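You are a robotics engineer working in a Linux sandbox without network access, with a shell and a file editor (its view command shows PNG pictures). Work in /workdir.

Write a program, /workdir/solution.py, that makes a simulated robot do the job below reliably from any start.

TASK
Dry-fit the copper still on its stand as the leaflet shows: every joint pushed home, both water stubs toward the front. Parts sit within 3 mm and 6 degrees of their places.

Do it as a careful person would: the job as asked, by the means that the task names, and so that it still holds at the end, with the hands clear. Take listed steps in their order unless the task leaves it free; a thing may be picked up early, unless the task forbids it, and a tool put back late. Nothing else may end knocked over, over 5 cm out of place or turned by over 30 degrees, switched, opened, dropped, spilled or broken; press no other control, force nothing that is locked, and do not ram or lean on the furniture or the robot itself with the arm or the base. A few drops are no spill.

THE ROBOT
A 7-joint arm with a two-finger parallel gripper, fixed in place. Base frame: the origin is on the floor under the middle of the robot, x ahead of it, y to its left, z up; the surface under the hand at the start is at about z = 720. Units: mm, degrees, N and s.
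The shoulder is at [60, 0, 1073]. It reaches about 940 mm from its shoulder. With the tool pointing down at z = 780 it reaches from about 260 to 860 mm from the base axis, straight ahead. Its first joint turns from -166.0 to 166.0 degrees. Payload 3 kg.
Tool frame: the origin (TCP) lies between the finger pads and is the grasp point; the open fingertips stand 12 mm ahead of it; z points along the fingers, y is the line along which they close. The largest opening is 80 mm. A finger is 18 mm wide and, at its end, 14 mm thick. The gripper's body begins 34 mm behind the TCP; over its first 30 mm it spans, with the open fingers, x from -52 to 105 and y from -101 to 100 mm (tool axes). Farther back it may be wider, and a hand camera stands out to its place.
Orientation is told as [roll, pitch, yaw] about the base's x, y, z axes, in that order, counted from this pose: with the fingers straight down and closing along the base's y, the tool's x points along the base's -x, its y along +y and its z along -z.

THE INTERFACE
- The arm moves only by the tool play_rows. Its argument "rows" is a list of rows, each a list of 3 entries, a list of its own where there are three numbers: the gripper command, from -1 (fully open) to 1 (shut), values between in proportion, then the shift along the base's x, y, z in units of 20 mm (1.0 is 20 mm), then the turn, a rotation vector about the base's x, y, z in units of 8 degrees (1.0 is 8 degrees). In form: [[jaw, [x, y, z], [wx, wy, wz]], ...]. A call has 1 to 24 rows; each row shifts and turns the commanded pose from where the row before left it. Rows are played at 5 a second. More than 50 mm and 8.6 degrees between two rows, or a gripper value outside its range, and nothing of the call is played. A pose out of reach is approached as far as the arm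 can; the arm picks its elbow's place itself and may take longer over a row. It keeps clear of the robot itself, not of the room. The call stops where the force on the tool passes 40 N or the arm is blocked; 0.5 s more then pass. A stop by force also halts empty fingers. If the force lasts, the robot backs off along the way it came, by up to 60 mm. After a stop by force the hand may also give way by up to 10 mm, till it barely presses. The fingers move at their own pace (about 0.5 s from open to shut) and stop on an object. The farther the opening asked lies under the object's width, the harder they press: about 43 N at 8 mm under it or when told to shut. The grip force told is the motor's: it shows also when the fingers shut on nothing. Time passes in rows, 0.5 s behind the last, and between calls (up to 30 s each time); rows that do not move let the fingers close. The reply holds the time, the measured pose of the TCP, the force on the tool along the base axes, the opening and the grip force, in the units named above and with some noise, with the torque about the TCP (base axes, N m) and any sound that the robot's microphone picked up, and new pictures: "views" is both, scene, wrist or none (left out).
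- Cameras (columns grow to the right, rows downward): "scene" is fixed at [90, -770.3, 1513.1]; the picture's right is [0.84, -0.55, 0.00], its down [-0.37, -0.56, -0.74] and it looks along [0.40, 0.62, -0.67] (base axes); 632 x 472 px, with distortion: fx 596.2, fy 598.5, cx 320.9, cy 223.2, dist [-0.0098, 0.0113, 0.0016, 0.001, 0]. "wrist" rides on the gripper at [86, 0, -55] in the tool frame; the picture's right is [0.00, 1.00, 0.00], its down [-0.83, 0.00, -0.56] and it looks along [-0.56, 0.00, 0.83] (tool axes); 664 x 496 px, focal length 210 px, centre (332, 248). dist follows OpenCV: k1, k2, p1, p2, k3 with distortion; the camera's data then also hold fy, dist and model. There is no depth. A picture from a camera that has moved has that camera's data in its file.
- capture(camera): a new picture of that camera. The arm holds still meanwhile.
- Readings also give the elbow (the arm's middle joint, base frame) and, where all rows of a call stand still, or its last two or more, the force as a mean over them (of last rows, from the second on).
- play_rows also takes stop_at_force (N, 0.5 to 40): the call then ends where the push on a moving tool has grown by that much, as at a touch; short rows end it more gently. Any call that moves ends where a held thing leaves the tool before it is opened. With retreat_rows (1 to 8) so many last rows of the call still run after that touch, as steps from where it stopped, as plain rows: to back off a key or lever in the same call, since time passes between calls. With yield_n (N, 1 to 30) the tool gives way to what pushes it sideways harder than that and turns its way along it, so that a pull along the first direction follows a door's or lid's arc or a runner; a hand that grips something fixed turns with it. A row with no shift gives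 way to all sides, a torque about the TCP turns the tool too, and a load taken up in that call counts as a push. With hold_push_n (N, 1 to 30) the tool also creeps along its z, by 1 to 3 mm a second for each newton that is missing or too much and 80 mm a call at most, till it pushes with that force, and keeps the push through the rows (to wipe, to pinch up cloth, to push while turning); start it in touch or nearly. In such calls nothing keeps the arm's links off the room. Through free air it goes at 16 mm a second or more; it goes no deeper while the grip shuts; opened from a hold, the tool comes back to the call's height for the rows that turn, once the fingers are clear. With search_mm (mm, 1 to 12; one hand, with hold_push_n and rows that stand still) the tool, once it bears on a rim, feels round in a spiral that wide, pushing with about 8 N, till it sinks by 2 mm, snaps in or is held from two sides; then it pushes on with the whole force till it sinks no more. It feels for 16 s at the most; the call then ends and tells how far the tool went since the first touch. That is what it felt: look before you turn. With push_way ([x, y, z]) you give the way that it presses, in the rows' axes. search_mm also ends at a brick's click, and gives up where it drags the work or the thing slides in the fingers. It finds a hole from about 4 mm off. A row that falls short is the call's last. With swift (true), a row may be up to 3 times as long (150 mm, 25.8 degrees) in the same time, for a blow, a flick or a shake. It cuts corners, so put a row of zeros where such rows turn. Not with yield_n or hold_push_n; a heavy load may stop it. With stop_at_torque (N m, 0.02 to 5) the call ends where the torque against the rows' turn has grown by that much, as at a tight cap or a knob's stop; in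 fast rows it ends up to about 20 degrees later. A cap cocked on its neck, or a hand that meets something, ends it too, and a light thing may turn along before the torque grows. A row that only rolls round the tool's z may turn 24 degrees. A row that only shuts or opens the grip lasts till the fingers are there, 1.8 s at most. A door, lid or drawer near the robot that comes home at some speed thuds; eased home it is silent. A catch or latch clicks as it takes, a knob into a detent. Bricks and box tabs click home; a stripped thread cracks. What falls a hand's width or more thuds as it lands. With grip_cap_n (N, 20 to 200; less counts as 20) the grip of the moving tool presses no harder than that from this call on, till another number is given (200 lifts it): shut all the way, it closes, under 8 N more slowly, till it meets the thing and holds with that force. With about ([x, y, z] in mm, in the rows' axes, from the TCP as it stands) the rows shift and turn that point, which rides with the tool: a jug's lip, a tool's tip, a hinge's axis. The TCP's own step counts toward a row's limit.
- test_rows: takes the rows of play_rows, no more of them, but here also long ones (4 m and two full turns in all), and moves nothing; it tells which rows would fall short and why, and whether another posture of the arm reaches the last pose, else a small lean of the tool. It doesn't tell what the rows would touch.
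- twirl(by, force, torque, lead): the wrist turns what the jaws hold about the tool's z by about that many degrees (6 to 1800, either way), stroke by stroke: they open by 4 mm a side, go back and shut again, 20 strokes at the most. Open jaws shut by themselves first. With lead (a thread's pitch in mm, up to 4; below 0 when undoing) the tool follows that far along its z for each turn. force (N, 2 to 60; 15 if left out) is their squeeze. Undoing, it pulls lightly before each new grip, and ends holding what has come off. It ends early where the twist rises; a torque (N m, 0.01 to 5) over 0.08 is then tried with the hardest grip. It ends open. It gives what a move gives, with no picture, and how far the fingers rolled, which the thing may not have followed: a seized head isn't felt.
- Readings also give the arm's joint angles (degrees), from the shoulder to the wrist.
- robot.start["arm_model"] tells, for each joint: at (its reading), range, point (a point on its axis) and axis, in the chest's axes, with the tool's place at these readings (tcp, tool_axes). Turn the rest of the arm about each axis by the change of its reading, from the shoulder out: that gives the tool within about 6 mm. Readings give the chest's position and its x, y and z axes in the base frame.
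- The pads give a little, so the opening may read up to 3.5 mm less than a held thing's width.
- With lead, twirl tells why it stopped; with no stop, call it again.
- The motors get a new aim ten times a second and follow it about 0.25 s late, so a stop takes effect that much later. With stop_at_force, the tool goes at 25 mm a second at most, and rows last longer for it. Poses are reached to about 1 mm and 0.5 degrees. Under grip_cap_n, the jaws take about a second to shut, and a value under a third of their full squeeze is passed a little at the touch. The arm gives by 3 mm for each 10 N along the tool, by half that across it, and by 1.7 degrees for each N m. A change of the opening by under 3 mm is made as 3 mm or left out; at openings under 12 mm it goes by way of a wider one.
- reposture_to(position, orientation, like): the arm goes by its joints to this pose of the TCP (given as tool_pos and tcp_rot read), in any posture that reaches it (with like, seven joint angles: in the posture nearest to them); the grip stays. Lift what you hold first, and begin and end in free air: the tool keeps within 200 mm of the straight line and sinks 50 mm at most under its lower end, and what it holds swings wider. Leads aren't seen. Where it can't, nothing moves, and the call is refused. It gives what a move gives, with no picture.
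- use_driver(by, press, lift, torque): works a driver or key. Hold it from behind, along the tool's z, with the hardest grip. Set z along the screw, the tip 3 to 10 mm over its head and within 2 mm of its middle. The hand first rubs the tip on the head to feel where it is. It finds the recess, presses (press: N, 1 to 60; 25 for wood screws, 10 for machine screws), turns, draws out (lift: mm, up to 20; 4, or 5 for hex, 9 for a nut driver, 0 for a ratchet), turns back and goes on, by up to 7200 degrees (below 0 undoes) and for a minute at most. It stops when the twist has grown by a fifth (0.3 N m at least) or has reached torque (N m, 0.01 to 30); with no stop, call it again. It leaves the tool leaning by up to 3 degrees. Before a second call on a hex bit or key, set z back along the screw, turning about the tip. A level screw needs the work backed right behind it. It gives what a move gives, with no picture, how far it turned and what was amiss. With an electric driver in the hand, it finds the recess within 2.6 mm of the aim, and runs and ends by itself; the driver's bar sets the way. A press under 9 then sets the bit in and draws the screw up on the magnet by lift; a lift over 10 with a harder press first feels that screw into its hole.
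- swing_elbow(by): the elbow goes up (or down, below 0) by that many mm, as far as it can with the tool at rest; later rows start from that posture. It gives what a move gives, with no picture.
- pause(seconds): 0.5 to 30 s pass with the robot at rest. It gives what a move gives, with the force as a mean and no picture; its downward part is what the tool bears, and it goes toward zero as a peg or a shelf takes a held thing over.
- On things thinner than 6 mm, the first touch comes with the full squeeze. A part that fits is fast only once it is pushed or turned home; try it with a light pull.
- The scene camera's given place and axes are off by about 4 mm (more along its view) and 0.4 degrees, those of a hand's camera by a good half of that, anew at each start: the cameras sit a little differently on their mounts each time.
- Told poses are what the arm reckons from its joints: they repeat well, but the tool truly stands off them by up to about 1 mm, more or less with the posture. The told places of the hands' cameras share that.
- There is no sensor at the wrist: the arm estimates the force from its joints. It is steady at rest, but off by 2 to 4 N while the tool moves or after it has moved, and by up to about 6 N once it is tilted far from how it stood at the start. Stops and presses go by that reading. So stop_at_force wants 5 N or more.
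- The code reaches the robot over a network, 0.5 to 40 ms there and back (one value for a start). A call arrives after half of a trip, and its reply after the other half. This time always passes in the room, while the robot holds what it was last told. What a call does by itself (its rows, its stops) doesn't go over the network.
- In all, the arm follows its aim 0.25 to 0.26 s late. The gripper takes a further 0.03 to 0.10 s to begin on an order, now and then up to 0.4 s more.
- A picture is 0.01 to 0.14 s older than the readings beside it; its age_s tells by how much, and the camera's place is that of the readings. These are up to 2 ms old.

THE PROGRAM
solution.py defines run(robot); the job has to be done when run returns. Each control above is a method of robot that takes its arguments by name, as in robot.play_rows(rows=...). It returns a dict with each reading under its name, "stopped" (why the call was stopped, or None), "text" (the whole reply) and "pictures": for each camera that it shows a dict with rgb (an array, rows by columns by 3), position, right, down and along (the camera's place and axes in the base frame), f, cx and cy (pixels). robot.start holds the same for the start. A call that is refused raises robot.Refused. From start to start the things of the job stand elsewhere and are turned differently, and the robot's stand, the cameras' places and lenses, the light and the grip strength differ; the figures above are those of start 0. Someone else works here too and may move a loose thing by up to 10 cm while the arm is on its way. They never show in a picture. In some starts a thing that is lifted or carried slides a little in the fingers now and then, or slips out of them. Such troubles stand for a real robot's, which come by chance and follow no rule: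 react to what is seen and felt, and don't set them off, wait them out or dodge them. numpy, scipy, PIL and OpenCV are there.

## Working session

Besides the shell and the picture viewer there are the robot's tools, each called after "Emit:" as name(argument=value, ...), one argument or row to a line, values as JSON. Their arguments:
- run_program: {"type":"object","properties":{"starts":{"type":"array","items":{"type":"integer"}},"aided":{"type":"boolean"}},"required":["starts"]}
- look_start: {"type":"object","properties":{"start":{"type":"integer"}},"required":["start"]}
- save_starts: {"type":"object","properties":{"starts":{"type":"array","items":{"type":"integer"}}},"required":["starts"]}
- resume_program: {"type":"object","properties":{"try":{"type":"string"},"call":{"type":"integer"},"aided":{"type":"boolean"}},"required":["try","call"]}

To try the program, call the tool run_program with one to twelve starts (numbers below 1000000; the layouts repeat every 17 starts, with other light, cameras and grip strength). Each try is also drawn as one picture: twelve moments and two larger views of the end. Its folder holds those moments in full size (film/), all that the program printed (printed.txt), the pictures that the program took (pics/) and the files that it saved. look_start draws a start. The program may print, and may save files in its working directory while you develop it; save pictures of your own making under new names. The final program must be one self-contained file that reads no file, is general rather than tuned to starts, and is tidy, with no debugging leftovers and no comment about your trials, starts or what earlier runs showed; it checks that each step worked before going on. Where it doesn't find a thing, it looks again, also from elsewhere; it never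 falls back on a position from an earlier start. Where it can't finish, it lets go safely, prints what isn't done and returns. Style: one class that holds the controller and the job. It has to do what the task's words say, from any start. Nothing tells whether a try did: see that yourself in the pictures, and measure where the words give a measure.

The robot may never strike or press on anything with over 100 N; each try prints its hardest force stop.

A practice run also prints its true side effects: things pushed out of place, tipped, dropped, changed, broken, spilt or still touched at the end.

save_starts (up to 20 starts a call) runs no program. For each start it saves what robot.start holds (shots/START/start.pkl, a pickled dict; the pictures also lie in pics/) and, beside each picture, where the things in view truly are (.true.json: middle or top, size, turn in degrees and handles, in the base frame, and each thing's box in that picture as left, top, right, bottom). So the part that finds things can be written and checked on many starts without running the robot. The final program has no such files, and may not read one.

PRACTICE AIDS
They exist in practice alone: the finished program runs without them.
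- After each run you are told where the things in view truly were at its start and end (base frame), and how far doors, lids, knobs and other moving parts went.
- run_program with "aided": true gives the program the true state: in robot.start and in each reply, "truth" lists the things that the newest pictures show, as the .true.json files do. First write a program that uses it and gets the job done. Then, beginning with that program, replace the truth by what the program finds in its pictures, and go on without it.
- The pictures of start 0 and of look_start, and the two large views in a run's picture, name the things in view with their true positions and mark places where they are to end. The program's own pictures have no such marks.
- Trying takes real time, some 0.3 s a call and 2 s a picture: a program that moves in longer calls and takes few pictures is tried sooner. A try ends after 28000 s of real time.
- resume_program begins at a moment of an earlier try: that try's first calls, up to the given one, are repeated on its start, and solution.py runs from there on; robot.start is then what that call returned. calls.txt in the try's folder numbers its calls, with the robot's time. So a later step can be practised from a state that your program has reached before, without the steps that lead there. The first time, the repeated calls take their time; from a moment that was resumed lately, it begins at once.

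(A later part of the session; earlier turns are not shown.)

```bash
cd /workdir; cat dev/src/20_see.py dev/src/30_kit.py dev/src/35_parts.py
```

```text
    # ---------------------------------------------------------------- pictures and outlines

    def view(self, picture, reading):
        """A wrist picture with the tool's pose, as brightness and two colour differences."""
        left, _, right = np.linalg.svd(np.c_[picture["right"], picture["down"], picture["along"]])
        tool = shift(reading["tool_pos"])
        tool[:3, :3] = left @ right @ CAMERA_MOUNT[:3, :3].T
        rgb = picture["rgb"].astype(np.float32)
        rgb *= 110 / max(rgb[:300].mean(), 30)
        image = cv2.GaussianBlur(rgb @ np.float32([[.33, 1.1, .3], [.45, -1.1, .3], [.22, 0, -.6]]), (0, 0), 0.5)
        grain = np.median(norm(image[:300, 1:] - image[:300, :-1], axis=2))
        return Record(tool=tool, rgb=rgb, image=image, faint=2.5 + 0.8 * grain, opening=reading["width"],
                      focus=picture["f"], centre=np.array([picture["cx"], picture["cy"]]) - 0.5,
                      held=self.carried())

    def carried(self):
        """What the hand holds, as a list of bodies with their poses in the tool's frame."""
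        return [(SHAPES[self.held.kind], self.held.in_hand)] if self.held else []

    def snap(self):
        return self.view(self.robot.capture(camera="wrist")["pictures"]["wrist"], self.reading)

    def project(self, view, points):
        """Pixels, depths and whether the points are inside the picture."""
        local = apply(inv(view.tool @ self.mount), points)
        depth = np.maximum(local[..., 2:], 1)
        pixels = local[..., :2] / depth * view.focus + view.centre
        inside = (local[..., 2] > 15) & ((pixels > 4) & (pixels < 2 * view.centre - 4)).all(-1)
        return pixels, depth, inside

    @staticmethod
    def behind_boxes(points, eye, boxes, grow):
        rays = (eye - points)[:, None]
        rays = np.where(abs(rays) < 1e-9, 1e-9, rays)
        a, b = (boxes[:, 0] - grow - points[:, None]) / rays, (boxes[:, 1] + grow - points[:, None]) / rays
        enter, leave = np.minimum(a, b).max(2), np.maximum(a, b).min(2)
        return ((enter < leave) & (leave > 0.003) & (enter < 1)).any(1)

    def behind_hand(self, view, points):
        to_tool = inv(view.tool)
        boxes = np.concatenate([HAND_BOXES[:1], self.finger_boxes(view.opening)])
        points, eye = apply(to_tool, points), self.mount[:3, 3]
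        return np.any([self.behind_boxes(points, eye, boxes, 0.8)] + [self.behind(*held, points, eye) for held in view.held], 0)

    def behind(self, body, pose, points, eye):
        """Which points a body hides from the eye."""
        hidden = self.behind_boxes(apply(inv(pose), points), apply(inv(pose), eye), body.boxes, -0.2)
        for shell in body.lathes:
            to_shell = inv(pose @ shell.frame)
            start = apply(to_shell, points)
            ray = apply(to_shell, eye) - start
            length = norm(ray, axis=1, keepdims=True)
            ray /= length
            radius, height = shell.profile[:, 0] - 0.4, shell.profile[:, 1].copy()
            height[[0, -1]] += 0.15, -0.15
            rise = np.maximum(np.diff(height), 1e-3)
            slope = np.diff(radius) / rise
            here, change = radius[:-1] + slope * (start[:, 2:] - height[:-1]), slope * ray[:, 2:]
            a = (ray[:, :2] ** 2).sum(1, keepdims=True) - change ** 2 + 1e-12
            b = (ray[:, :2] * start[:, :2]).sum(1, keepdims=True) - here * change
            root = b * b - a * ((start[:, :2] ** 2).sum(1, keepdims=True) - here ** 2)
            for side in (1, -1):
                far = (side * np.sqrt(np.maximum(root, 0)) - b) / a
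                share = (start[:, 2:] + far * ray[:, 2:] - height[:-1]) / rise
                hidden |= ((root > 0) & (far > 0.3) & (far < length) & (share >= 0) & (share <= 1)).any(1)
        return hidden

    def outline(self, body, pose, eye, spacing):
        """Points on a body's visible edges, with tangents, outward directions and polarity.

        The polarity is 1 at a bore's edge (darker inside), -1 at the rim round it and 0 elsewhere.
        """
        pieces = []

        def add(frame, points, tangents, outward, polarity):
            tangents, outward = (np.broadcast_to(v, points.shape) @ frame[:3, :3].T for v in (tangents, outward))
            pieces.append((apply(frame, points), tangents, outward, np.full(len(points), polarity)))

        def add_line(frame, a, b, outward):
            count = int(np.clip(norm(b - a) / spacing, 1, 40))
            add(frame, a + (np.arange(count)[:, None] + 0.5) / count * (b - a), b - a, outward, 0)

        for shell in body.lathes:
            frame, profile = pose @ shell.frame, shell.profile
            seen_from = apply(inv(frame), eye)
            rings = {i: (*corner, 0) for i, corner in enumerate(profile) if i not in shell.smooth}
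            for end, bore, side in ((0, shell.bores[0], -1), (len(profile) - 1, shell.bores[1], 1)):
                if bore and side * (seen_from[2] - profile[end, 1]) > 0:
                    rings[end], rings[-1 - end] = (*profile[end], -1), (bore, profile[end, 1], 1)
            for radius, height, polarity in rings.values():
                around = np.linspace(0, 2 * np.pi, int(np.clip(2 * np.pi * radius / spacing, 10, 90)), endpoint=False)
                outward = np.c_[np.cos(around), np.sin(around), 0 * around]
                add(frame, outward * radius + height * Z, np.cross(Z, outward), outward, polarity)
            for (r0, z0), (r1, z1) in zip(profile, profile[1:]):
                if z1 - z0 > 3:
                    cosine = (r0 + (r1 - r0) / (z1 - z0) * (seen_from[2] - z0)) / (norm(seen_from[:2]) + 1e-9)
                    for side in (1, -1) if abs(cosine) < 1 else ():
                        around = np.arctan2(seen_from[1], seen_from[0]) + side * np.arccos(cosine)
                        outward = np.array([np.cos(around), np.sin(around), 0])
                        add_line(frame, outward * r0 + z0 * Z, outward * r1 + z1 * Z, outward)
        for (x0, y0, _), (x1, y1, top) in body.boxes:
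            corners = np.array([(x0, y0, top), (x1, y0, top), (x1, y1, top), (x0, y1, top)])
            for a, b in zip(corners, np.roll(corners, 1, 0)):
                add_line(pose, a, b, np.cross(Z, b - a))
        points, *rest = (np.concatenate(column) for column in zip(*pieces))
        seen = ~self.behind(body, pose, points, eye)
        return [column[seen] for column in (points, *rest)]

    def edges(self, body, pose, view, reach, others):
        """Looks across the outline, `reach` pixels either way, for edges in the picture."""
        camera = view.tool @ self.mount
        eye = camera[:3, 3]
        middle = apply(pose, body.points.mean(0))
        points, tangents, outward, polarity = self.outline(body, pose, eye, max(1.5, 3 * norm(eye - middle) / view.focus))
        pixels, depth, seen = self.project(view, points)
        seen &= ~self.behind_hand(view, points)
        for other, other_pose in others:
            if seen.any():
                seen[seen] = ~self.behind(other, other_pose, points[seen], eye)
        if seen.sum() < 5:
            return None
        share = seen.mean()
        points, tangents, outward, polarity, pixels, depth = (
            column[seen] for column in (points, tangents, outward, polarity, pixels, depth))
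        slope = (view.focus * camera[:3, :2].T - (pixels - view.centre)[..., None] * camera[:3, 2]) / depth[..., None]
        along = (slope @ tangents[..., None])[..., 0]
        along /= norm(along, axis=1, keepdims=True) + 1e-9
        across = along[:, ::-1] * (1, -1)
        across *= np.where(np.einsum("ni,nij,nj->n", across, slope, outward) < 0, -1, 1)[:, None]
        offsets = np.arange(-reach - 1, reach + 1.1, 0.5)
        profile = 0
        for side in (-1, 0, 1):
            where = np.float32((pixels + side * along)[:, None] + offsets[:, None] * across[:, None])
            profile += cv2.remap(view.image, where, None, cv2.INTER_CUBIC, borderMode=cv2.BORDER_REPLICATE) / 3
        change = profile[:, 2:] - profile[:, :-2]
        strength = norm(change, axis=2)
        before, here, after = strength[:, :-2], strength[:, 1:-1], strength[:, 2:]
        peak = (here > before) & (here >= after)
        weight = peak * (here ** 2 / (here ** 2 + view.faint ** 2)) ** 2
        weight *= np.where(polarity[:, None] * change[:, 1:-1, 0] < 0, 0.1, 1)
        place = offsets[2:-2] + peak * 0.25 * (before - after) / np.minimum(before - 2 * here + after, -1e-6)
        return Record(points=points, pixels=pixels, polarity=polarity, place=place, weight=weight, view=view, share=share,
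                      gain=np.einsum("ni,nij->nj", across, slope))

    @staticmethod
    def match(found, expected, blur):
        """For each outline point the edge near its expected offset, and how sure that is."""
        near = found.weight * np.exp(-0.5 * ((found.place - expected[:, None]) / blur) ** 2)
        total = near.sum(1)
        return (near * found.place).sum(1) / (total + 1e-9), total / (total + 0.15) * found.weight.max(1)

    def fit(self, body, pose, views, spread, frame=None, blurs=(3, 1.6, 0.9, 0.6), others=(), prior=None,
            calibrate=False):
        """Fits a body's pose to the pictures; returns it with the share of the outline that is seen.

        `spread` tells how far the pose may stray from `prior` along and about the axes of `frame`.
        With `calibrate` the camera's place on the hand is fitted too.
        """
        frame = shift(pose[:3, 3]) if frame is None else frame
        prior = pose if prior is None else prior
        stiffness = np.r_[spread, (4, 4, 4, 0.5, 0.5, 0.5)][:12 if calibrate else 6] ** -2.0
        for blur in blurs:
            seen = [self.edges(body, pose, view, int(2 * blur + 2), others) for view in views]
            seen = [found for found in seen if found]
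            if not seen:
                return pose, 0.0
            stray = np.concatenate(difference(np.eye(4), inv(frame) @ pose @ inv(prior) @ frame))
            if calibrate:
                stray = np.r_[stray, np.concatenate(difference(np.eye(4), inv(CAMERA_MOUNT) @ self.mount))]
            for found in seen:
                movers = [(frame, 1)] + [(found.view.tool @ self.mount, -1)] * calibrate
                found.rows = np.hstack([sign * effect @ mover[:3, :3] for mover, sign in movers for effect in (
                    found.gain, np.radians(np.cross(found.points - mover[:3, 3], found.gain)))])
            step = np.zeros(len(stiffness))
            for _ in range(5):
                matrix, vector = np.diag(stiffness), -stiffness * stray
                for found in seen:
                    offset, weight = self.match(found, found.rows @ step, blur)
                    weighted = found.rows.T * weight / max(blur, 1) ** 2
                    matrix, vector = matrix + weighted @ found.rows, vector + weighted @ offset
                step = np.linalg.solve(matrix, vector)
            pose = frame @ shift(step[:3]) @ turn(step[3:6]) @ inv(frame) @ pose
            if calibrate:
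                self.mount = self.mount @ shift(step[6:9]) @ turn(step[9:])
        hits = [(found.weight * np.exp(-(found.place - (found.rows @ step)[:, None]) ** 2)).max(1) for found in seen]
        return pose, np.concatenate(hits).mean()

    def viewpoints(self, point, distance, azimuth, slant, off_axis=(25, 10, 40)):
        """Tool poses from which the camera sees a point, those nearest the wish first.

        The camera looks along `azimuth` and `slant` degrees off the vertical; the point lies
        `off_axis` degrees from the fingers' direction.
        """
        options = []
        for swing, lean, (rank, off), farther in product(range(-180, 180, 20), (0, -15, 15, 30), enumerate(off_axis),
                                                        (1, 1.3, 1.7)):
            cost = abs(swing) / 30 + abs(lean) / 15 + rank * 0.7 + 5 * (farther - 1)
            options.append((cost, azimuth + swing, slant + lean, off, distance * farther))
        for _, way, lean, off, far in sorted(options):
            eye = apply(shift(point) @ turn(Z, way) @ turn(Y, -lean), far * Z)
            yield shift(eye) @ turn(Z, way) @ turn(Y, off - lean) @ FINGERS_DOWN @ shift(-self.mount[:3, 3])

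    def look_from(self, poses, margin=25):
        """Goes to the first of these poses that is free and in reach, and takes a picture."""
        cloud = self.obstacles()
        hand = np.concatenate([HAND_BOXES, self.finger_boxes(self.opening)])
        for pose in poses:
            if norm(pose[:3, 3] - 207 * pose[:3, 2] - self.shoulder) > 795 or self.gap(pose, hand, cloud) < margin:
                continue
            for joints in self.postures(pose):
                if self.all_gap(joints, cloud) >= margin:
                    self.travel(joints)
                    self.play([], rest=1)
                    return self.snap()
        raise Setback("no place to look from")

    def look_across(self, points):
        """Pictures of some points from both sides of the hand's place, to which it comes back."""
        home, cloud, views = self.aim, self.obstacles(), []
        lens = vars(self.lens) | dict(opening=self.reading["width"], held=self.carried())

        def handicap(pose):
            view = Record(**lens | dict(tool=pose))
            offset = (inv(home) @ pose)[:3, 3]
            seen = self.project(view, points)[2] & ~self.behind_hand(view, points)
            return abs(abs(offset[1]) - 40) / 50 + norm(offset[::2]) / 120 - 2 * seen.mean()

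        for side in (1, -1):
            options = [shift(up * Z) @ home @ shift((0, side * across, -back))
                       for across, back, up in product((0, 20, 40, 60), (0, 30, 60, 90), (0, 35))]
            pose = next((pose for pose in sorted(options, key=handicap) if self.is_free([home, pose], 12, cloud)), home)
            self.glide(home, pose, rest=2)
            views.append(self.snap())
        self.glide(home)
        return views

    # ---------------------------------------------------------------- finding the kit

    @staticmethod
    def top_view(picture, level, grid):
        """A picture laid out on the level plane, and where it is valid."""
        local = (np.dstack([*grid, 0 * grid[0] + level]) - picture["position"]) @ np.c_[
            picture["right"], picture["down"], picture["along"]]
        flat = local[..., :2] / np.maximum(local[..., 2:], 1)
        square = np.minimum((flat ** 2).sum(2, keepdims=True), 4)
        k1, k2 = picture.get("dist", (0, 0))[:2]
        pixels = flat * (1 + k1 * square + k2 * square ** 2) * (picture["f"], picture.get("fy", picture["f"]))
        pixels += picture["cx"], picture["cy"]
        rows, columns = picture["rgb"].shape[:2]
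        valid = (square[..., 0] < 4) & (local[..., 2] > 50) & ((pixels > 0) & (pixels < (columns, rows))).all(2)
        if "dist" not in picture:
            valid &= pixels[..., 1] < picture["cy"] + 55
        image = cv2.remap(cv2.blur(picture["rgb"], (3, 3)), np.float32(pixels), None, cv2.INTER_LINEAR)
        return np.float32(image) + 5, np.float32(valid)

    def spot_kit(self, pictures, level=732, cell=8):
        """The rough pose of the green board with its dark stand on the wooden table, and its score."""
        grid = np.meshgrid(np.arange(-600, 1300, cell), np.arange(-1200, 1200, cell))
        layers = np.zeros((3, *grid[0].shape), np.float32)
        for picture in pictures:
            image, valid = self.top_view(picture, level, grid)
            redness = np.log(image[..., 0] / image[..., 1])
            light = np.log(image.sum(2) / max(picture["rgb"].sum(2).mean(), 1))
            layers += np.stack([np.clip(redness, -0.2, 0.3), np.clip(light, -1, 0.2), 0 * light + 1]) * valid
        offsets = np.dstack(np.meshgrid(*[np.arange(-64, 65) * cell] * 2))

        def mean_in(layer, local, box, inner, outer):
            distance = np.maximum(box[0][:2] - local, local - box[1][:2]).max(2)
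            kernel = np.float32((distance > inner) & (distance < outer))
            total, count = (cv2.filter2D(layers[i], -1, kernel / kernel.sum(), borderType=cv2.BORDER_CONSTANT)
                            for i in (layer, 2))
            return total / (count + 0.1)

        best = (-np.inf, None)
        for yaw in range(-180, 180, 4):
            local = offsets @ turn(Z, yaw)[:2, :2]
            green = mean_in(0, local, BOARD, 0, 35) - mean_in(0, local, BOARD, -45, 0)
            dark = mean_in(1, local, PLATE, 0, 30) - mean_in(1, local, PLATE, -45, 0)
            score = green + 0.5 * np.clip(dark, -1, 0.8 * np.maximum(green, 0) + 0.15)
            at = np.unravel_index(score.argmax(), score.shape)
            best = max(best, (score[at], shift((grid[0][at], grid[1][at], level)) @ turn(Z, yaw)), key=lambda b: b[0])
        return best[1], best[0]

    def find_kit(self):
        """Finds the board; looks round from high up where the first pictures do not show it well."""
        pictures = list(self.robot.start["pictures"].values())
        for way in (None, 0, 60, -60, 120, -120):
            if way is not None:
                self.look_from([turn(Z, way) @ shift((430, 0, 1200)) @ FINGERS_DOWN], margin=0)
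                pictures += [self.robot.capture(camera=name)["pictures"][name] for name in ("wrist", "scene")]
            kit, score = self.spot_kit(pictures)
            if score > 0.15:
                self.kit = kit
                return
        raise Setback("the kit board was not found")

    def overview(self, places=(-400, -200, 0, 200, 400), depth=-10, swing=0):
        """Pictures of the table from above the tallest part."""
        back = bearing(self.kit[:3, 1])
        spots = sorted((apply(self.kit, (x, depth, 0)) for x in places), key=lambda spot: np.dot(spot, self.kit[:3, 0]))
        if norm(spots[-1] - self.tool[:3, 3]) < norm(spots[0] - self.tool[:3, 3]):
            spots.reverse()
        return [self.look_from(self.viewpoints(spot, 410, back + swing, 12, (14, 25))) for spot in spots]

    def calibrate(self, views, blurs):
        """Fits the kit's pose and the camera's place on the hand together."""
        others = [(SHAPES[part.kind], part.pose) for part in self.parts]
        self.kit, quality = self.fit(STAND, self.kit, views, (30, 30, 10, 0.02, 0.02, 5), blurs=blurs, others=others,
                                     calibrate=True)
        return quality

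    # ---------------------------------------------------------------- finding the parts

    @staticmethod
    def support(spots):
        """The height of what carries a part at these places of the kit."""
        level = np.full(spots.shape[:-1], float(TABLE_LEVEL))
        for low, high in STAND.boxes[::-1]:
            level[((spots[..., :2] > low[:2]) & (spots[..., :2] < high[:2])).all(-1)] = high[2]
        return level

    def colour_maps(self, views):
        """For each view, how much its pixels look like copper, yellow cloth and paper, and which are usable."""
        layers = []
        for view in views:
            logs = np.log(cv2.GaussianBlur(view.rgb, (0, 0), 0.8) + 6)
            camera = view.tool @ self.mount
            pixels = np.dstack(np.meshgrid(*map(np.arange, logs.shape[1::-1])))
            rays = np.dstack([(pixels - view.centre) / view.focus, np.ones(logs.shape[:2])])
            free = ~self.behind_hand(view, apply(camera, 300 * rays[::4, ::4]).reshape(-1, 3))
            free = cv2.resize(np.uint8(free.reshape(rays[::4, ::4].shape[:2])), logs.shape[1::-1])
            local = inv(self.kit) @ camera
            rays = rays @ local[:3, :3].T
            spots = local[:3, 3] - rays * local[2, 3] / np.minimum(rays[..., 2:], -0.05)
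            ground = self.support(spots)
            near = (abs(spots[..., 0]) < 560) & (abs(spots[..., 1] + 35) < 200) & (free > 0)
            layers.append((logs[..., :2] - logs[..., 1:], ground, near, cv2.erode(free, np.ones((9, 9)))))
        for level in (TABLE_LEVEL, 0, PLATE[1][2]):
            if level not in self.tones:
                self.tones[level] = np.median(np.vstack([hue[near & (ground == level)] for hue, ground, near, _ in layers]), 0)
        maps = []
        for hue, ground, _, free in layers:
            usual = sum((ground == level) * tone[0] for level, tone in self.tones.items())
            wood = self.tones[TABLE_LEVEL]
            cloth = np.clip((hue[..., 1] - hue[..., 0] - wood[1] + wood[0] - 0.3) / 0.15, 0, 1)
            copper = np.clip((hue[..., 0] - cv2.dilate(usual, np.ones((5, 5))) - 0.03) / 0.1, 0, 1) * (1 - cloth)
            paper = np.clip((wood[0] - hue[..., 0] - 0.08) / 0.08, 0, 1) * (ground == TABLE_LEVEL)
            maps.append(np.float32(np.dstack([np.log(np.dstack([copper, cloth, paper]) + 0.15), 0 * free + 1]) * free[..., None]))
        return maps

    def carve(self, views):
        """How surely each cell of the space over the table is copper, cloth or paper in all the views."""
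        volume = np.zeros((*SPACE_CELLS[::-1], 4), np.float32)
        for view, colours in zip(views, self.colour_maps(views)):
            lens = np.array([(view.focus, 0, view.centre[0]), (0, view.focus, view.centre[1]), (0, 0, 1)])
            to_pixel = lens @ (inv(view.tool @ self.mount) @ self.kit @ shift(SPACE_CORNER))[:3] * (CELL, CELL, CELL, 1)
            for level, sheet in enumerate(volume):
                plane = np.c_[to_pixel[:, :2], to_pixel[:, 2:] @ (level, 1)]
                sheet += cv2.warpPerspective(colours, plane, SPACE_CELLS[:2], flags=cv2.INTER_LINEAR | cv2.WARP_INVERSE_MAP)
        seen = volume[..., 3:]
        return ((np.exp(volume[..., :3] / np.maximum(seen, 1)) - 0.15) * (seen > 1.9)).transpose(3, 2, 1, 0)

    @staticmethod
    def likeness(copper, kind, pose, places):
        """How well a part fills the carved copper, and leaves the space round it empty, at these cells."""
        score = 0
        for points, weight in zip(TEMPLATES[kind], (1, -1)):
            points = apply(pose, points)
            cells = np.rint(points[(points[:, 2] > points[:, 2].min() + (weight < 0) * 8) & (points[:, 2] < 125)] / CELL)
            at = np.ravel_multi_index(places.T, copper.shape)[:, None] + np.int32(cells @ copper.strides / copper.itemsize)
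            score = score + weight * copper.take(at, mode="clip").mean(1)
        return score

    def candidates(self, copper, kind, count):
        """The likeliest poses of a kind of part."""
        solid = np.float32(copper[..., 2:].max(2) > 0.45)
        spots = np.argwhere(cv2.morphologyEx(cv2.dilate(solid, np.ones((2, 2))), cv2.MORPH_CLOSE, np.ones((13, 13))))
        local = np.c_[spots * CELL + SPACE_CORNER[:2], np.zeros(len(spots))]
        level = self.support(local)
        found = []
        for pose in [turn(Z, yaw) @ rest for rest, yaws in RESTS[kind] for yaw in yaws]:
            turned, lean = apply(pose, SHAPES[kind].points), angle(pose[:3, 2], Z)
            pose = shift(-np.r_[turned.mean(0)[:2], turned[:, 2].min()]) @ pose
            local[:, 2] = TABLE_LEVEL if 1 < lean < 45 else level
            if kind == "stub" and lean > 45:
                local[norm(local[:, None, :2] - CRADLES[:, :2], axis=2).min(1) < 15, 2] = CRADLE_LEVEL
            scores = self.likeness(copper, kind, pose, np.c_[spots, np.int32(np.rint((local[:, 2] - SPACE_CORNER[2]) / CELL))])
            for _ in range(4):
                best = scores.argmax()
                found.append((scores[best], local[best].copy(), pose))
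                scores[norm(local[:, :2] - local[best, :2], axis=1) < 20] = -1
        chosen = []
        for score, place, pose in sorted(found, key=lambda entry: -entry[0]):
            rivals = [other for _, spot, other in chosen if norm(spot[:2] - place[:2]) < 20]
            if len(rivals) < (4 if kind == "tee" else 2) and all(norm(difference(pose, other)[1]) > 35 for other in rivals):
                chosen.append((score, place, pose))
            if len(chosen) == count:
                break
        return [(score, self.kit @ shift(place) @ pose) for score, place, pose in chosen]

    def scenery(self, without=None):
        """The bodies that may hide a part, with their poses."""
        return [(SOCKET, self.kit)] + [(SHAPES[part.kind], part.pose) for part in self.parts
                                       if part is not without and part is not self.held]

    def fit_resting(self, kind, pose, views, others, blurs=(2.2, 1.4, 0.9, 0.6), lean=0.2):
        """Fits a part that rests on the board, on the table or on both."""
        body = SHAPES[kind]
        middle = apply(pose, body.points.mean(0))
        others = [(other, at) for other, at in others if norm(apply(at, other.points.mean(0)) - middle) < 190]
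        frame = shift(middle) @ turn(Z, bearing(pose[:3, 2]))
        spin = 25 if kind in KEYED else 0.001
        if kind in ("boiler", "cone", "swan neck"):
            spread = (8, 8, 4, 8, 8, spin)
        else:
            spread = (8, 8, 0.7, spin, lean, 25) if abs(pose[2, 2]) < 0.7 else (8, 8, 0.7, lean, lean, spin)
        return self.fit(body, pose, views, spread, frame, blurs, others)

    def fit_tee(self, pose, views, others, **options):
        """Fits a tee, trying its branch all round."""
        fits = [self.fit_resting("tee", pose @ turn(Z, roll), views, others, **options) for roll in range(0, 360, 45)]
        return max(fits, key=lambda fit: fit[1])

    def find_parts(self, views, kinds):
        """Looks for these parts among the copper that the known ones do not account for."""
        copper, cloth, paper = map(np.ascontiguousarray, self.carve(views))
        self.note_clutter(cloth, paper)

        def strike_out(part):
            cells = (apply(inv(self.kit) @ part.pose, SHAPES[part.kind].points) - SPACE_CORNER) / CELL
            patch = np.zeros(copper.shape[:2], np.uint8)
            cv2.fillConvexPoly(patch, cv2.convexHull(np.int32(cells[:, 1::-1].round())), 1)
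            copper[cv2.dilate(patch, np.ones((5, 5))) > 0] = 0

        for part in self.parts:
            strike_out(part)
        copper[paper[..., 0] > 0.5] = 0
        for kind in sorted(kinds, key=SEARCH_ORDER.index):
            best = Record(score=FOUND)
            log = []  #D
            for tried, (likeness, pose) in enumerate(self.candidates(copper, kind, 40)):
                if tried >= 6 and best.score > SURE + (tried < 14) * 0.2:
                    break
                pose, quality = self.fit_resting(kind, pose, views, self.scenery())
                log.append((likeness + 2 * quality, likeness, quality, pose))  #D
                if likeness + 2 * quality > best.score:
                    best = Record(kind=kind, pose=pose, score=likeness + 2 * quality, placed=False, doubted=False)
            self.log.append((kind, log))  #D
            if best.score > FOUND:
                if kind == "tee":
                    best.pose = self.fit_tee(best.pose, views, self.scenery())[0]
                    log.append((best.score+.001, 0, 0, best.pose))  #D
                self.parts.append(best)
                strike_out(best)

    def note_clutter(self, cloth, paper):
        """Keeps the cloth, and the leaflet that leans back from its foot, as obstacles."""
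        foot = cv2.morphologyEx(np.uint8(paper[..., 0] > 0.5), cv2.MORPH_OPEN, np.ones((5, 5)))
        foot[:, :int((BOARD[1][1] - SPACE_CORNER[1]) / CELL)] = 0
        foot[:, -25:] = 0
        edge = np.array([(x, row.argmax(), 0) for x, row in enumerate(foot) if row.any()][::3]).reshape(-1, 1, 3) * CELL
        sheet = edge + np.arange(0, 330, 10)[:, None] * (0, 0.5, 0.866)
        folds = np.argwhere(cloth[::2, ::2, :16:2] > 0.7) * 2 * CELL
        self.clutter = apply(self.kit, np.vstack([sheet.reshape(-1, 3), folds]) + SPACE_CORNER)
```

```bash
cd /workdir; cat dev/src/40_plan.py dev/src/50_handle.py dev/src/60_job.py
```

```text
    # ---------------------------------------------------------------- planning grasps

    @staticmethod
    def rolled_up(pose):
        """A round part's pose, turned about its axis so that its x axis points as far up as it can."""
        return pose @ turn(Z, bearing(pose[2])) if abs(pose[2, 2]) < 0.7 else pose

    @staticmethod
    def spins(kind, pose):
        """The turns about a part's axis at which a hold is tried."""
        start = round(bearing(pose[2])) if abs(pose[2, 2]) < 0.7 else 0
        return (0, 180) if kind == "swan neck" else range(start, start + 360, 15)

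    @staticmethod
    def holds(kind, axes):
        """The ways to hold a part whose axis has to point these ways in turn, with the least they cost."""
        tilts = (0,) if kind == "boiler" else TILTS
        for (rank, (point, width)), tilt, side, short in product(enumerate(HOLDS[kind]), tilts, (-1, 1), (0, 4, 8)):
            leans = np.array([abs(angle(axis, Z) - tilt) for axis in axes])
            if leans.max() < 95 and (side < 0 or tilt % 180) and (not short or 25 < tilt < 155):
                pose = shift(point) @ turn(Y, side * tilt) @ FINGERS_DOWN @ shift(-short * Z)
                cost = 0.15 * rank + short / 10
                yield Record(cost=cost, least=cost + ((leans / 80) ** 2).sum(), pose=pose, width=width,
                             opening=min(80, width + 22))

    def crowding(self, poses, opening, cloud):
        """A cost for how close the hand comes to things at these poses; infinite where it would touch."""
        hand = fingers = 35
        for pose in poses:
            hand = min(hand, self.gap(pose, HAND_BOXES, cloud))
            fingers = min(fingers, self.gap(pose, self.finger_boxes(opening), cloud)) if hand > 5 else 0
            if fingers < 1.5:
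                return np.inf
        return 4 * max(0, 1 - hand / 22) ** 2 + 2 * max(0, 1 - fingers / 6) ** 2

    def way(self, corners, hold, cloud):
        """A way of the hand through three poses, with the fingers shut at the second, and a first guess of its cost."""
        tool = corners[1]
        cost = self.crowding([tool], hold.opening, cloud) if tool[2, 2] < 0.1 else np.inf
        if np.isfinite(cost):
            sweep = self.gap(tool, self.finger_boxes(hold.opening, hold.width), cloud)
            cost += max(0, 1 - sweep / 3) ** 2 if sweep > 1 else np.inf
        lean = (angle(tool[:3, 2], -Z) / 80) ** 2
        return Record(cost=cost + lean, lean=lean, corners=corners, opening=hold.opening, joints=None)

    def work_out(self, way, cloud):
        """Finds the best posture from which the arm follows a way, and the way's whole cost."""
        if way.joints is not None or not np.isfinite(way.cost):
            return
        path = self.line(*way.corners, spacing=25)
        crowding = max(way.cost, way.lean + self.crowding(path, way.opening, cloud))
        way.cost = np.inf
        if np.isfinite(crowding) and all(norm(pose[:3, 3] - 207 * pose[:3, 2] - self.shoulder) < 800 for pose in path):
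            for joints in self.postures(path[0]):
                passed = self.follow(joints, path)
                room = 0 if passed is None else self.arm_gap(passed, cloud).min()
                if room > 10:
                    cost = crowding + 0.4 * max(map(self.awkwardness, passed)) + 3 * max(0, 1 - room / 40) ** 2
                    if cost < way.cost:
                        way.cost, way.joints = cost, joints

    def clears_part(self, kind, grip, hold):
        """Whether the hand can come in and shut on the part with its pads alone touching it."""
        own = PART_CLOUDS[kind]
        return (self.gap(grip, HAND_BOXES, own, False) > 4
                and self.gap(grip, self.finger_boxes(hold.width + 2), own, False) > 0
                and self.gap(grip @ shift(-20 * Z), self.finger_boxes(hold.opening), own, False) > 3)

    def ways_to_pick(self, kind, pose, hold, spins, cloud):
        ways = {}
        for spin in spins:
            grip = turn(Z, spin) @ hold.pose
            tool = pose @ grip
            way = self.way([tool @ shift(-HOVER * Z), tool, shift(LIFTS.get(kind, 35) * Z) @ tool], hold, cloud)
            if np.isfinite(way.cost) and self.clears_part(kind, grip, hold):
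                ways[spin] = way
        return ways

    def ways_to_place(self, seat, hold, spins, cloud):
        tools = {spin: seat.pose @ turn(Z, spin) @ hold.pose for spin in spins}
        ways = {spin: self.way([shift(seat.out * (seat.gates[0] + 15)) @ tool, tool, tool @ shift(-HOVER * Z)], hold, cloud)
                for spin, tool in tools.items()}
        return {spin: way for spin, way in ways.items() if np.isfinite(way.cost)}

    def best_pair(self, picks, places, surcharge, limit, cloud):
        """The cheapest pair of a way to pick and a way to place that costs less than the limit."""
        best = None
        for least, a, b in sorted((picks[a].cost + places[b].cost + surcharge(b - a), a, b) for a, b in product(picks, places)):
            if least + 0.8 >= limit:
                break
            for way in picks[a], places[b]:
                if picks[a].cost + places[b].cost + surcharge(b - a) < limit:
                    self.work_out(way, cloud)
            cost = picks[a].cost + places[b].cost + surcharge(b - a)
            if cost < limit:
                best, limit = Record(cost=cost, pick=picks[a], place=places[b], spin=b - a), cost
        return best

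    def plan(self, part, seat, limit=12.0):
        """The cheapest way to take a part from where it is to a seat, or None."""
        cloud, best = self.obstacles(without=[part]), None
        poses = [part.pose]
        if part.kind in REVERSIBLE:
            poses.append(part.pose @ shift(SHAPES[part.kind].points[:, 2].max() * Z) @ UPSIDE_DOWN)
            poses = [self.rolled_up(pose) for pose in poses if pose[2, 2] > -0.7]
        trials = [(hold, pose) for pose in poses for hold in self.holds(part.kind, (pose[:3, 2], seat.pose[:3, 2]))]

        def surcharge(spin):
            return seat.keyed * (spin != 0) * (1.5 + abs(wrap(spin)) / 60)

        for hold, pose in sorted(trials, key=lambda trial: trial[0].least):
            if hold.least + 0.8 > limit:
                break
            spins = self.spins(part.kind, pose)
            places = self.ways_to_place(seat, hold, spins, cloud)
            picks = self.ways_to_pick(part.kind, pose, hold, spins, cloud) if places else {}
            pair = self.best_pair(picks, places, surcharge, limit - hold.cost, cloud)
            if pair:
                best, limit = pair, pair.cost + hold.cost
                best.cost, best.hold, best.pose = limit, hold, pose
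        return best

    def plan_twist(self, part, degrees):
        """The cheapest way to grip a standing part and turn it about its axis."""
        cloud, best, limit = self.obstacles(without=[part]), None, 12.0
        turned = part.pose @ turn(Z, degrees) @ inv(part.pose)
        for hold in sorted(self.holds(part.kind, [part.pose[:3, 2]]), key=lambda hold: hold.least):
            if hold.least + 0.4 > limit:
                break
            for way in self.ways_to_pick(part.kind, part.pose, hold, self.spins(part.kind, part.pose), cloud).values():
                hover, tool, _ = way.corners
                way.corners = [hover, tool, turned @ tool, turned @ hover]
                if way.cost + hold.cost + 0.4 < limit:
                    self.work_out(way, cloud)
                    if way.cost + hold.cost < limit:
                        limit = way.cost + hold.cost
                        best = Record(cost=limit, hold=hold, pose=part.pose, pick=way)
        if not best:
            raise Setback(f"no way to turn the {part.kind}")
        return best

    # ---------------------------------------------------------------- measuring closely

    @staticmethod
    def surface(part):
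        return apply(part.pose, SHAPES[part.kind].points[::7])

    @staticmethod
    def top(part):
        """The upper end of a standing part's axis."""
        return apply(part.pose, (part.pose[2, 2] > 0) * SHAPES[part.kind].points[:, 2].max() * Z)

    def measure(self, part, views):
        """Fits a known part to close pictures; tells how much of its outline is where it should be."""
        body, others, blurs = SHAPES[part.kind], self.scenery(part), (5, 3, 1.6, 0.9, 0.6)
        if not part.placed:
            pose, quality = self.fit_resting(part.kind, part.pose, views, others, blurs)
        elif part.kind == "pipe":
            frame = shift(apply(self.kit, SOCKET_AT + 40.3 * Z))
            standing = frame @ turn(Z, bearing(self.kit[:3, 0]))
            fits = [self.fit(PIPE_TOP, pose, views, (0.001, 0.001, 1, 2, 2, 0.001), frame, (9, *blurs), others)
                    for pose in (standing, shift(standing[:3, 3] - part.pose[:3, 3]) @ part.pose)]
            pose, quality = max(fits, key=lambda fit: fit[1])
        else:
            lean, spin = (1.5, 8) if part.kind in KEYED else (1 if part.kind == "jacket" else 0.1, 0.001)
            spread = (2, 2, 2, 0.001, 2, 8) if abs(part.pose[2, 2]) < 0.5 else (2, 2, 2, lean, lean, spin)
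            frame = shift(self.surface(part).mean(0)) @ turn(Z, bearing(part.pose[:3, 2]))
            pose, quality = self.fit(body, part.pose, views, spread, frame, blurs, others)
        self.say("measure", part.kind, quality, *difference(part.pose, pose), part=(part.kind, pose))  #D
        if quality > SEEN:
            part.pose = pose
        return quality

    def is_gone(self, part, views, within=380):
        """Whether the pictures show a part's place well, and the part is not there."""
        body, others, telling = SHAPES[part.kind], self.scenery(part), []
        middle = self.surface(part).mean(0)
        for view in views:
            eye = (view.tool @ self.mount)[:3, 3]
            found = norm(eye - middle) < within and self.edges(body, part.pose, view, 3, others)
            if found and found.share > 0.6:
                telling.append(view)
        if not telling:
            return False
        quality = self.fit(body, part.pose, telling, (1, 1, 0.5, 0.1, 0.1, 0.1), None, (1.6, 0.9, 0.6), others)[1]
        if quality < 0.42: self.say("is_gone?", part.kind, quality, len(telling))  #D
        return quality < GONE

    def fit_in_hand(self, pose, views, spread, blurs=(2, 1.2, 0.8, 0.6), frame=np.eye(4)):
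        riding = [Record(**vars(view) | dict(tool=np.eye(4), held=[])) for view in views]
        return self.fit(SHAPES[self.held.kind], pose, riding, spread, frame, blurs)

    def measure_held(self, views):
        """Finds out whether the held part has slid since it was gripped, and fits its place in the hand."""
        part = self.held
        kept = self.fit_in_hand(part.looked, views, (0.1,) * 6)[1]
        pose, quality = self.fit_in_hand(part.looked, views, SLIDING, (9, 6, 4, 2.5, 1.6, 0.9, 0.6))
        slide = pose @ inv(part.looked)
        points = apply(part.looked, SHAPES[part.kind].points)
        self.say("held", part.kind, kept, quality, *difference(part.looked, pose), "bias", *difference(part.in_hand, part.looked))  #D
        if quality > kept + 0.06 and norm(apply(slide, points) - points, axis=1).max() > 0.8:
            part.in_hand, part.looked = slide @ part.in_hand, pose
            self.say("SLID")  #D
        before = part.in_hand  #D
        part.in_hand = self.fit_in_hand(part.in_hand, views, (0.2, 0.2, 0.01, 0.02, 0.02, 0.02), frame=SIGHT_LINE)[0]
        self.say("   firm", difference(before, part.in_hand)[0])  #D

    # ---------------------------------------------------------------- picking and placing

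    def probe(self, *poses, force, pace=0.8):
        """Feels its way along poses; tells whether it got there without meeting that much force."""
        return self.play(self.paced(poses, pace), rest=1, stop_at_force=force)

    def grip(self, part, plan):
        """Measures a part from close by and shuts the fingers on it."""
        part.pose = plan.pose
        self.opening = plan.hold.opening
        self.travel(plan.pick.joints)
        grip = inv(part.pose) @ plan.pick.corners[1]
        views = self.look_across(self.surface(part))
        if self.measure(part, views) < SEEN:
            part.doubted = True
            raise Setback(f"the {part.kind} is not where it was")
        for other in self.parts:
            if other is not part and not other.placed and self.is_gone(other, views):
                raise Setback(f"the {other.kind} is no longer where it was")
        tool = part.pose @ grip
        self.settle(tool @ shift(-30 * Z))
        if not self.probe(tool, force=8, pace=5):
            raise Setback(f"the fingers met something on the way to the {part.kind}")
        self.settle(tool)
        self.set_fingers(0)
        self.say("gripped", self.reading["width"], plan.hold.width, *difference(tool, self.tool))  #D
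        if abs(self.reading["width"] - plan.hold.width) > 3.5 or self.reading["width"] < 1:
            raise Setback(f"the fingers did not shut well on the {part.kind}")
        step, spin = difference(np.eye(4), inv(self.tool) @ tool)
        part.in_hand = moved(np.eye(4), step * (1, 0, 1), spin * Y) @ inv(grip)
        self.held, part.width = part, self.reading["width"]

    def pick(self, part, plan):
        self.grip(part, plan)
        part.looked = self.fit_in_hand(part.in_hand, [self.snap()], SLIDING)[0]
        self.glide(shift(LIFTS.get(part.kind, 35) * Z) @ self.aim, pace=8)

    def height(self, tool, out):
        """How far the tool is from a pose, against the way in."""
        return np.dot(self.tool[:3, 3] - tool[:3, 3], out)

    def enter(self, tool, out, gate, guess=np.zeros(3), pivot=None):
        """Feels for the way past a rim `gate` mm before the seat; returns the tool's seat in line with it.

        The part's foot is tried at places round the guess: shifted there, or swung there about a pivot.
        """
        across = np.linalg.svd([out])[2][1:]
        for hop in HOPS[:19]:
            aside = guess + 0.7 * (hop @ across)
            if pivot is None:
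                trial = shift(aside) @ tool
            else:
                trial = turn(np.degrees(np.cross(aside, out)) / pivot, about=apply(tool @ self.held.in_hand, pivot * Z)) @ tool
            if any(hop):
                self.play([shift(2.5 * out) @ self.aim])
            self.settle(shift(out * (gate + 2.5)) @ trial, within=0.5)
            self.probe(shift(out * (gate - 5)) @ trial, force=8, pace=1)
            self.say("enter", gate, aside, self.height(trial, out), (self.tool[:3, 3] - trial[:3, 3]) @ across.T)  #D
            if self.height(trial, out) < gate - 2.7:
                return trial
        self.play([shift(4 * out) @ self.aim])
        raise Setback(f"the {self.held.kind} did not find its joint")

    def slide(self, tool, out, height):
        """Slides the held part along its guide to that far before the seat."""
        if self.height(tool, out) > height + 2:
            self.probe(shift(out * height) @ tool, force=10, pace=5)
            self.say("slid", height, self.height(tool, out), self.reading["stopped"])  #D

    def push_home(self, tool, out):
        for force in (12, 22):
            self.probe(shift(-12 * out) @ tool, force=force, pace=1)
            self.say("push", force, self.height(tool, out), bool(self.reading["stopped"]))  #D
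            if self.height(tool, out) < 1.5:
                return
        if abs(self.height(tool, out)) > 6:
            raise Setback(f"the {self.held.kind} did not go home")

    def let_go(self, opening):
        part = self.held
        part.pose = self.tool @ part.in_hand
        self.held = None
        self.set_fingers(opening)
        self.glide(self.aim @ shift(-HOVER * Z), pace=12)

    def line_up(self, index, spin):
        """Measures a step's seat and the held part; returns the seat and the tool's pose there."""
        seat = self.seat(index)
        views = self.look_across(self.mouth(seat))
        for base in seat.bases:
            self.measure(base, views)
        self.measure_held(views)
        seat = self.seat(index)
        return seat, seat.pose @ turn(Z, spin) @ inv(self.held.in_hand)

    def lower_in(self, index, spin):
        """Lowers a part onto the part or the pipe under it."""
        seat, tool = self.line_up(index, spin)
        entered = self.enter(tool, seat.out, seat.gates[0])
        if len(seat.gates) > 1:
            guess = self.top(seat.bases[1]) - seat.pose[:3, 3] - seat.gates[1] * seat.out
            self.slide(tool, seat.out, seat.gates[1] + 3)
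            self.enter(tool, seat.out, seat.gates[1], guess * min(1, 2.2 / norm(guess)), 51 if seat.keyed else None)
        elif index <= RISER:
            drift = (apply(self.kit, BOILER_AT) - seat.pose[:3, 3]) * (1, 1, 0)
            tool = shift(drift * min(1, 0.8 / (norm(drift) + 1e-9))) @ entered
        self.slide(tool, seat.out, 2)
        self.push_home(tool, seat.out)
        return seat

    def plug_in(self, index, spin):
        """Pushes a water stub into its tee, which gives way a little and can turn; looks anew after a miss."""
        stand_off = self.aim
        for hop in HOPS[:7]:
            seat, tool = self.line_up(index, spin)
            trial = shift(0.5 * (hop @ seat.pose[:3, :2].T)) @ tool
            self.settle(shift(seat.out * (seat.gates[0] + 2.5)) @ trial, within=0.5)
            self.probe(shift(-3 * seat.out) @ trial, force=7, pace=1)
            self.say("plug", hop, self.height(tool, seat.out), bool(self.reading["stopped"]))  #D
            if self.height(tool, seat.out) < 3.5:
                break
            self.glide(shift(seat.out * (seat.gates[0] + 5)) @ trial, stand_off, pace=5)
        else:
            raise Setback("the stub did not find its joint")
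        axis = apply(seat.bases[0].pose, BRANCH[:3, 3])
        square = turn(Z, wrap(bearing(-self.kit[:3, 1]) - bearing(seat.out)), about=axis)
        self.glide(square @ self.aim, pace=1)
        self.push_home(square @ tool, square[:3, :3] @ seat.out)
        return seat

    def bridge(self, index, spin):
        """Sets one end of the swan neck on the pipe, which can rock, then the other on the riser."""
        seat, tool = self.line_up(index, spin)
        end, gate = apply(seat.pose, 75 * X), seat.gates[0]
        dipped = turn(seat.pose[:3, 1], 3, about=end) @ tool
        lean = (self.top(seat.bases[1]) - end) * (1, 1, 0)
        self.say("catch", lean)  #D
        self.settle(shift(lean + (gate + 3) * Z) @ dipped, within=0.5)
        self.probe(shift(lean + (gate - 5) * Z) @ dipped, force=8, pace=1)
        self.say("caught", self.height(dipped, Z))  #D
        self.settle(shift((gate - 5) * Z) @ dipped, within=0.5)
        self.probe(shift((gate - 5) * Z) @ tool, force=8, pace=0.5)
        self.say("levelled", self.height(tool, Z))  #D
        self.push_home(tool, Z)
        return seat

    def place(self, index, plan):
        part, step = self.held, STEPS[index]
        self.travel(plan.place.joints)
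        join = self.bridge if part.kind == "swan neck" else self.plug_in if step.place[2, 2] ** 2 < 0.5 else self.lower_in
        seat = join(index, plan.spin)
        self.let_go(plan.hold.opening)
        part.placed = True
        if part.kind not in KEYED:
            part.pose = seat.pose
        views = self.look_across(self.surface(part))
        for each in seat.bases[index <= RISER:] + [part]:
            self.measure(each, views)
        self.fitted[index] = part
        self.say("placed", step.name, *difference(self.seat(index).pose, part.pose))  #D

    def twist(self, part, degrees):
        """Turns a standing part about its own axis."""
        plan = self.plan_twist(part, degrees)
        turned = part.pose @ turn(Z, degrees)
        self.grip(part, plan)
        rest = bearing((inv(part.pose) @ turned)[:3, 0])
        poses = [part.pose @ turn(Z, share * rest) @ inv(part.pose) @ self.aim for share in np.linspace(0, 1, 12)]
        self.glide(*[shift(1.5 * Z) @ pose for pose in poses], pace=8)
        self.probe(shift(-0.5 * Z) @ poses[-1], force=6)
        self.let_go(plan.hold.opening)

    # ---------------------------------------------------------------- the job

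    def survey(self):
        """Finds the kit and all its parts, and the camera's true place on the hand."""
        self.glide(shift(max(1, 1090 - self.tool[2, 3]) * Z) @ self.tool, pace=40)
        self.find_kit()
        views = self.overview((-450, -225, 0, 225, 450), -90) + self.overview((-400, -135, 135, 400), 140)
        self.calibrate(views, (8, 5, 3, 1.6, 0.9, 0.6))
        self.find_parts(views, KIT)
        self.calibrate_closely(views)
        self.say("missing", self.missing())  #D
        for part in self.parts:  #D
            self.say("found", part.kind, part.score, part=(part.kind, part.pose))  #D

    def calibrate_closely(self, views):
        """Fits the camera's place on the hand and the socket's place from four sides."""
        top, back = apply(self.kit, SOCKET_AT + 75 * Z), bearing(self.kit[:3, 1])
        close = [self.look_from(self.viewpoints(top, 130, back + way, slant, (off, 30)))
                 for way, slant, off in ((80, 35, 35), (0, 60, 25), (0, 10, 45), (-80, 35, 35))]
        frame = self.kit @ shift(SOCKET_AT)
        kit, quality = self.fit(SOCKET, self.kit, views + close, (5, 5, 5, 0.02, 0.02, 0.02), frame, (8, 5, 3, 1.6, 0.9, 0.6),
                                self.scenery()[1:], calibrate=True)
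        self.say("calibrated", quality, *difference(self.kit, kit), *difference(CAMERA_MOUNT, self.mount), apply(kit, SOCKET_AT))  #D
        correction, self.kit = kit @ inv(self.kit), kit
        self.clutter = apply(correction, self.clutter)
        for part in self.parts:
            part.pose = correction @ part.pose

    def seat(self, index):
        """Where a step's part belongs, by the parts that carry it as they really stand."""
        step = STEPS[index]
        bases = [self.fitted[base] for base in step.bases]
        pose = (bases[0].pose if bases else self.kit) @ step.place
        if step.kind == "swan neck":
            riser = self.top(bases[0])
            pose = shift(riser - step.gates[0] * Z) @ turn(Z, bearing(apply(self.kit, SOCKET_AT) - riser)) @ shift(75 * X)
        elif len(bases) > 1:
            pose = shift(pose[:3, 2] * (self.top(bases[1])[2] - step.gates[1] - pose[2, 3])) @ pose
        out = pose[:3, 2] * (1 if pose[2, 2] > -0.5 else -1)
        return Record(kind=step.kind, bases=bases, pose=pose, out=out, gates=step.gates, keyed=step.kind == "tee")

    @staticmethod
    def mouth(seat):
        """Points round the rims that a part meets first on the way to its seat."""
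        points = apply(seat.pose, SHAPES[seat.kind].points)
        along = points @ seat.out
        return points[along < along.min() + 0.5] + seat.gates[0] * seat.out

    def choose(self, seat):
        """The loose part that rests most nearly as it has to sit."""
        def misfit(part):
            rise = abs(part.pose[2, 2]) if part.kind in REVERSIBLE else part.pose[2, 2]
            return abs(rise - seat.pose[2, 2]) + norm(part.pose[:3, 3] - seat.pose[:3, 3]) / 5000

        loose = [part for part in self.parts if part.kind == seat.kind and not part.placed]
        if not loose:
            raise Setback(f"no {seat.kind} was found")
        return min(loose, key=misfit)

    def do_step(self, index):
        seat = self.seat(index)
        part = self.choose(seat)
        plan = self.plan(part, seat)
        if plan and seat.keyed and plan.spin and abs(part.pose[2, 2]) > 0.9:
            self.twist(part, -wrap(plan.spin))
            plan = self.plan(part, seat)
        if not plan:
            raise Setback(f"no way to bring the {part.kind} to its seat")
        self.say("plan", STEPS[index].name, plan.cost, plan.hold.pose[:3, 3], plan.hold.pose[:3, 2], plan.spin)  #D
        self.pick(part, plan)
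        self.place(index, plan)

    def take_stock(self):
        """Looks over the whole table again, drops what is no longer in its place and looks for it."""
        views = self.overview((-450, -225, 0, 225, 450), -90) + self.overview((-400, -135, 135, 400), 140)
        gone = [part for part in self.parts if part.doubted or self.is_gone(part, views, 520)]
        self.parts = [part for part in self.parts if not any(part is other for other in gone)]
        self.fitted = {index: part for index, part in self.fitted.items() if not any(part is other for other in gone)}
        self.find_parts(views, self.missing())
        self.say("stock", [part.kind for part in gone], "missing", self.missing())  #D
        for part in self.parts[-len(gone) or 99:]:  #D
            self.say("found", part.kind, part.score, part.pose[:3, 3], part.pose[:3, 2], part=(part.kind, part.pose))  #D

    def missing(self):
        return list((Counter(KIT) - Counter(part.kind for part in self.parts)).elements())

    def recover(self):
        """Frees the hand after a setback and finds out how things stand."""
        if self.held and self.reading["width"] > 1 and abs(self.reading["width"] - self.held.width) < 4:
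            raise KeyboardInterrupt
        if self.held:
            self.parts = [part for part in self.parts if part is not self.held]
            self.held = None
        self.set_fingers(min(80, self.reading["width"] + 20))
        cloud = self.obstacles()
        for pose in (self.aim @ shift(-HOVER * Z), shift(HOVER * Z) @ self.aim):
            if self.is_free([pose], 10, cloud):
                self.glide(pose, pace=12)
                break
        self.take_stock()

    def build(self):
        if not self.parts:
            self.survey()
            self.checkpoint()  #D
        setbacks = 0
        while len(self.fitted) < len(STEPS) and setbacks < 4:
            try:
                self.do_step(min(set(range(len(STEPS))) - set(self.fitted)))
                self.checkpoint()  #D
            except Setback as trouble:
                self.say("SETBACK", trouble)  #D
                setbacks += 1
                self.recover()
        back = bearing(self.kit[:3, 1])
        views = [self.look_from(self.viewpoints(apply(self.kit, (60, 0, 200)), 200, back + way, 55)) for way in (40, -40)]
        for index, part in self.fitted.items():
            self.measure(part, views)

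    def say(self, *words, **more):  #D
        pass  #D

    def checkpoint(self):  #D
        pass  #D


def run(robot):
    StillBuilder(robot).build()
```

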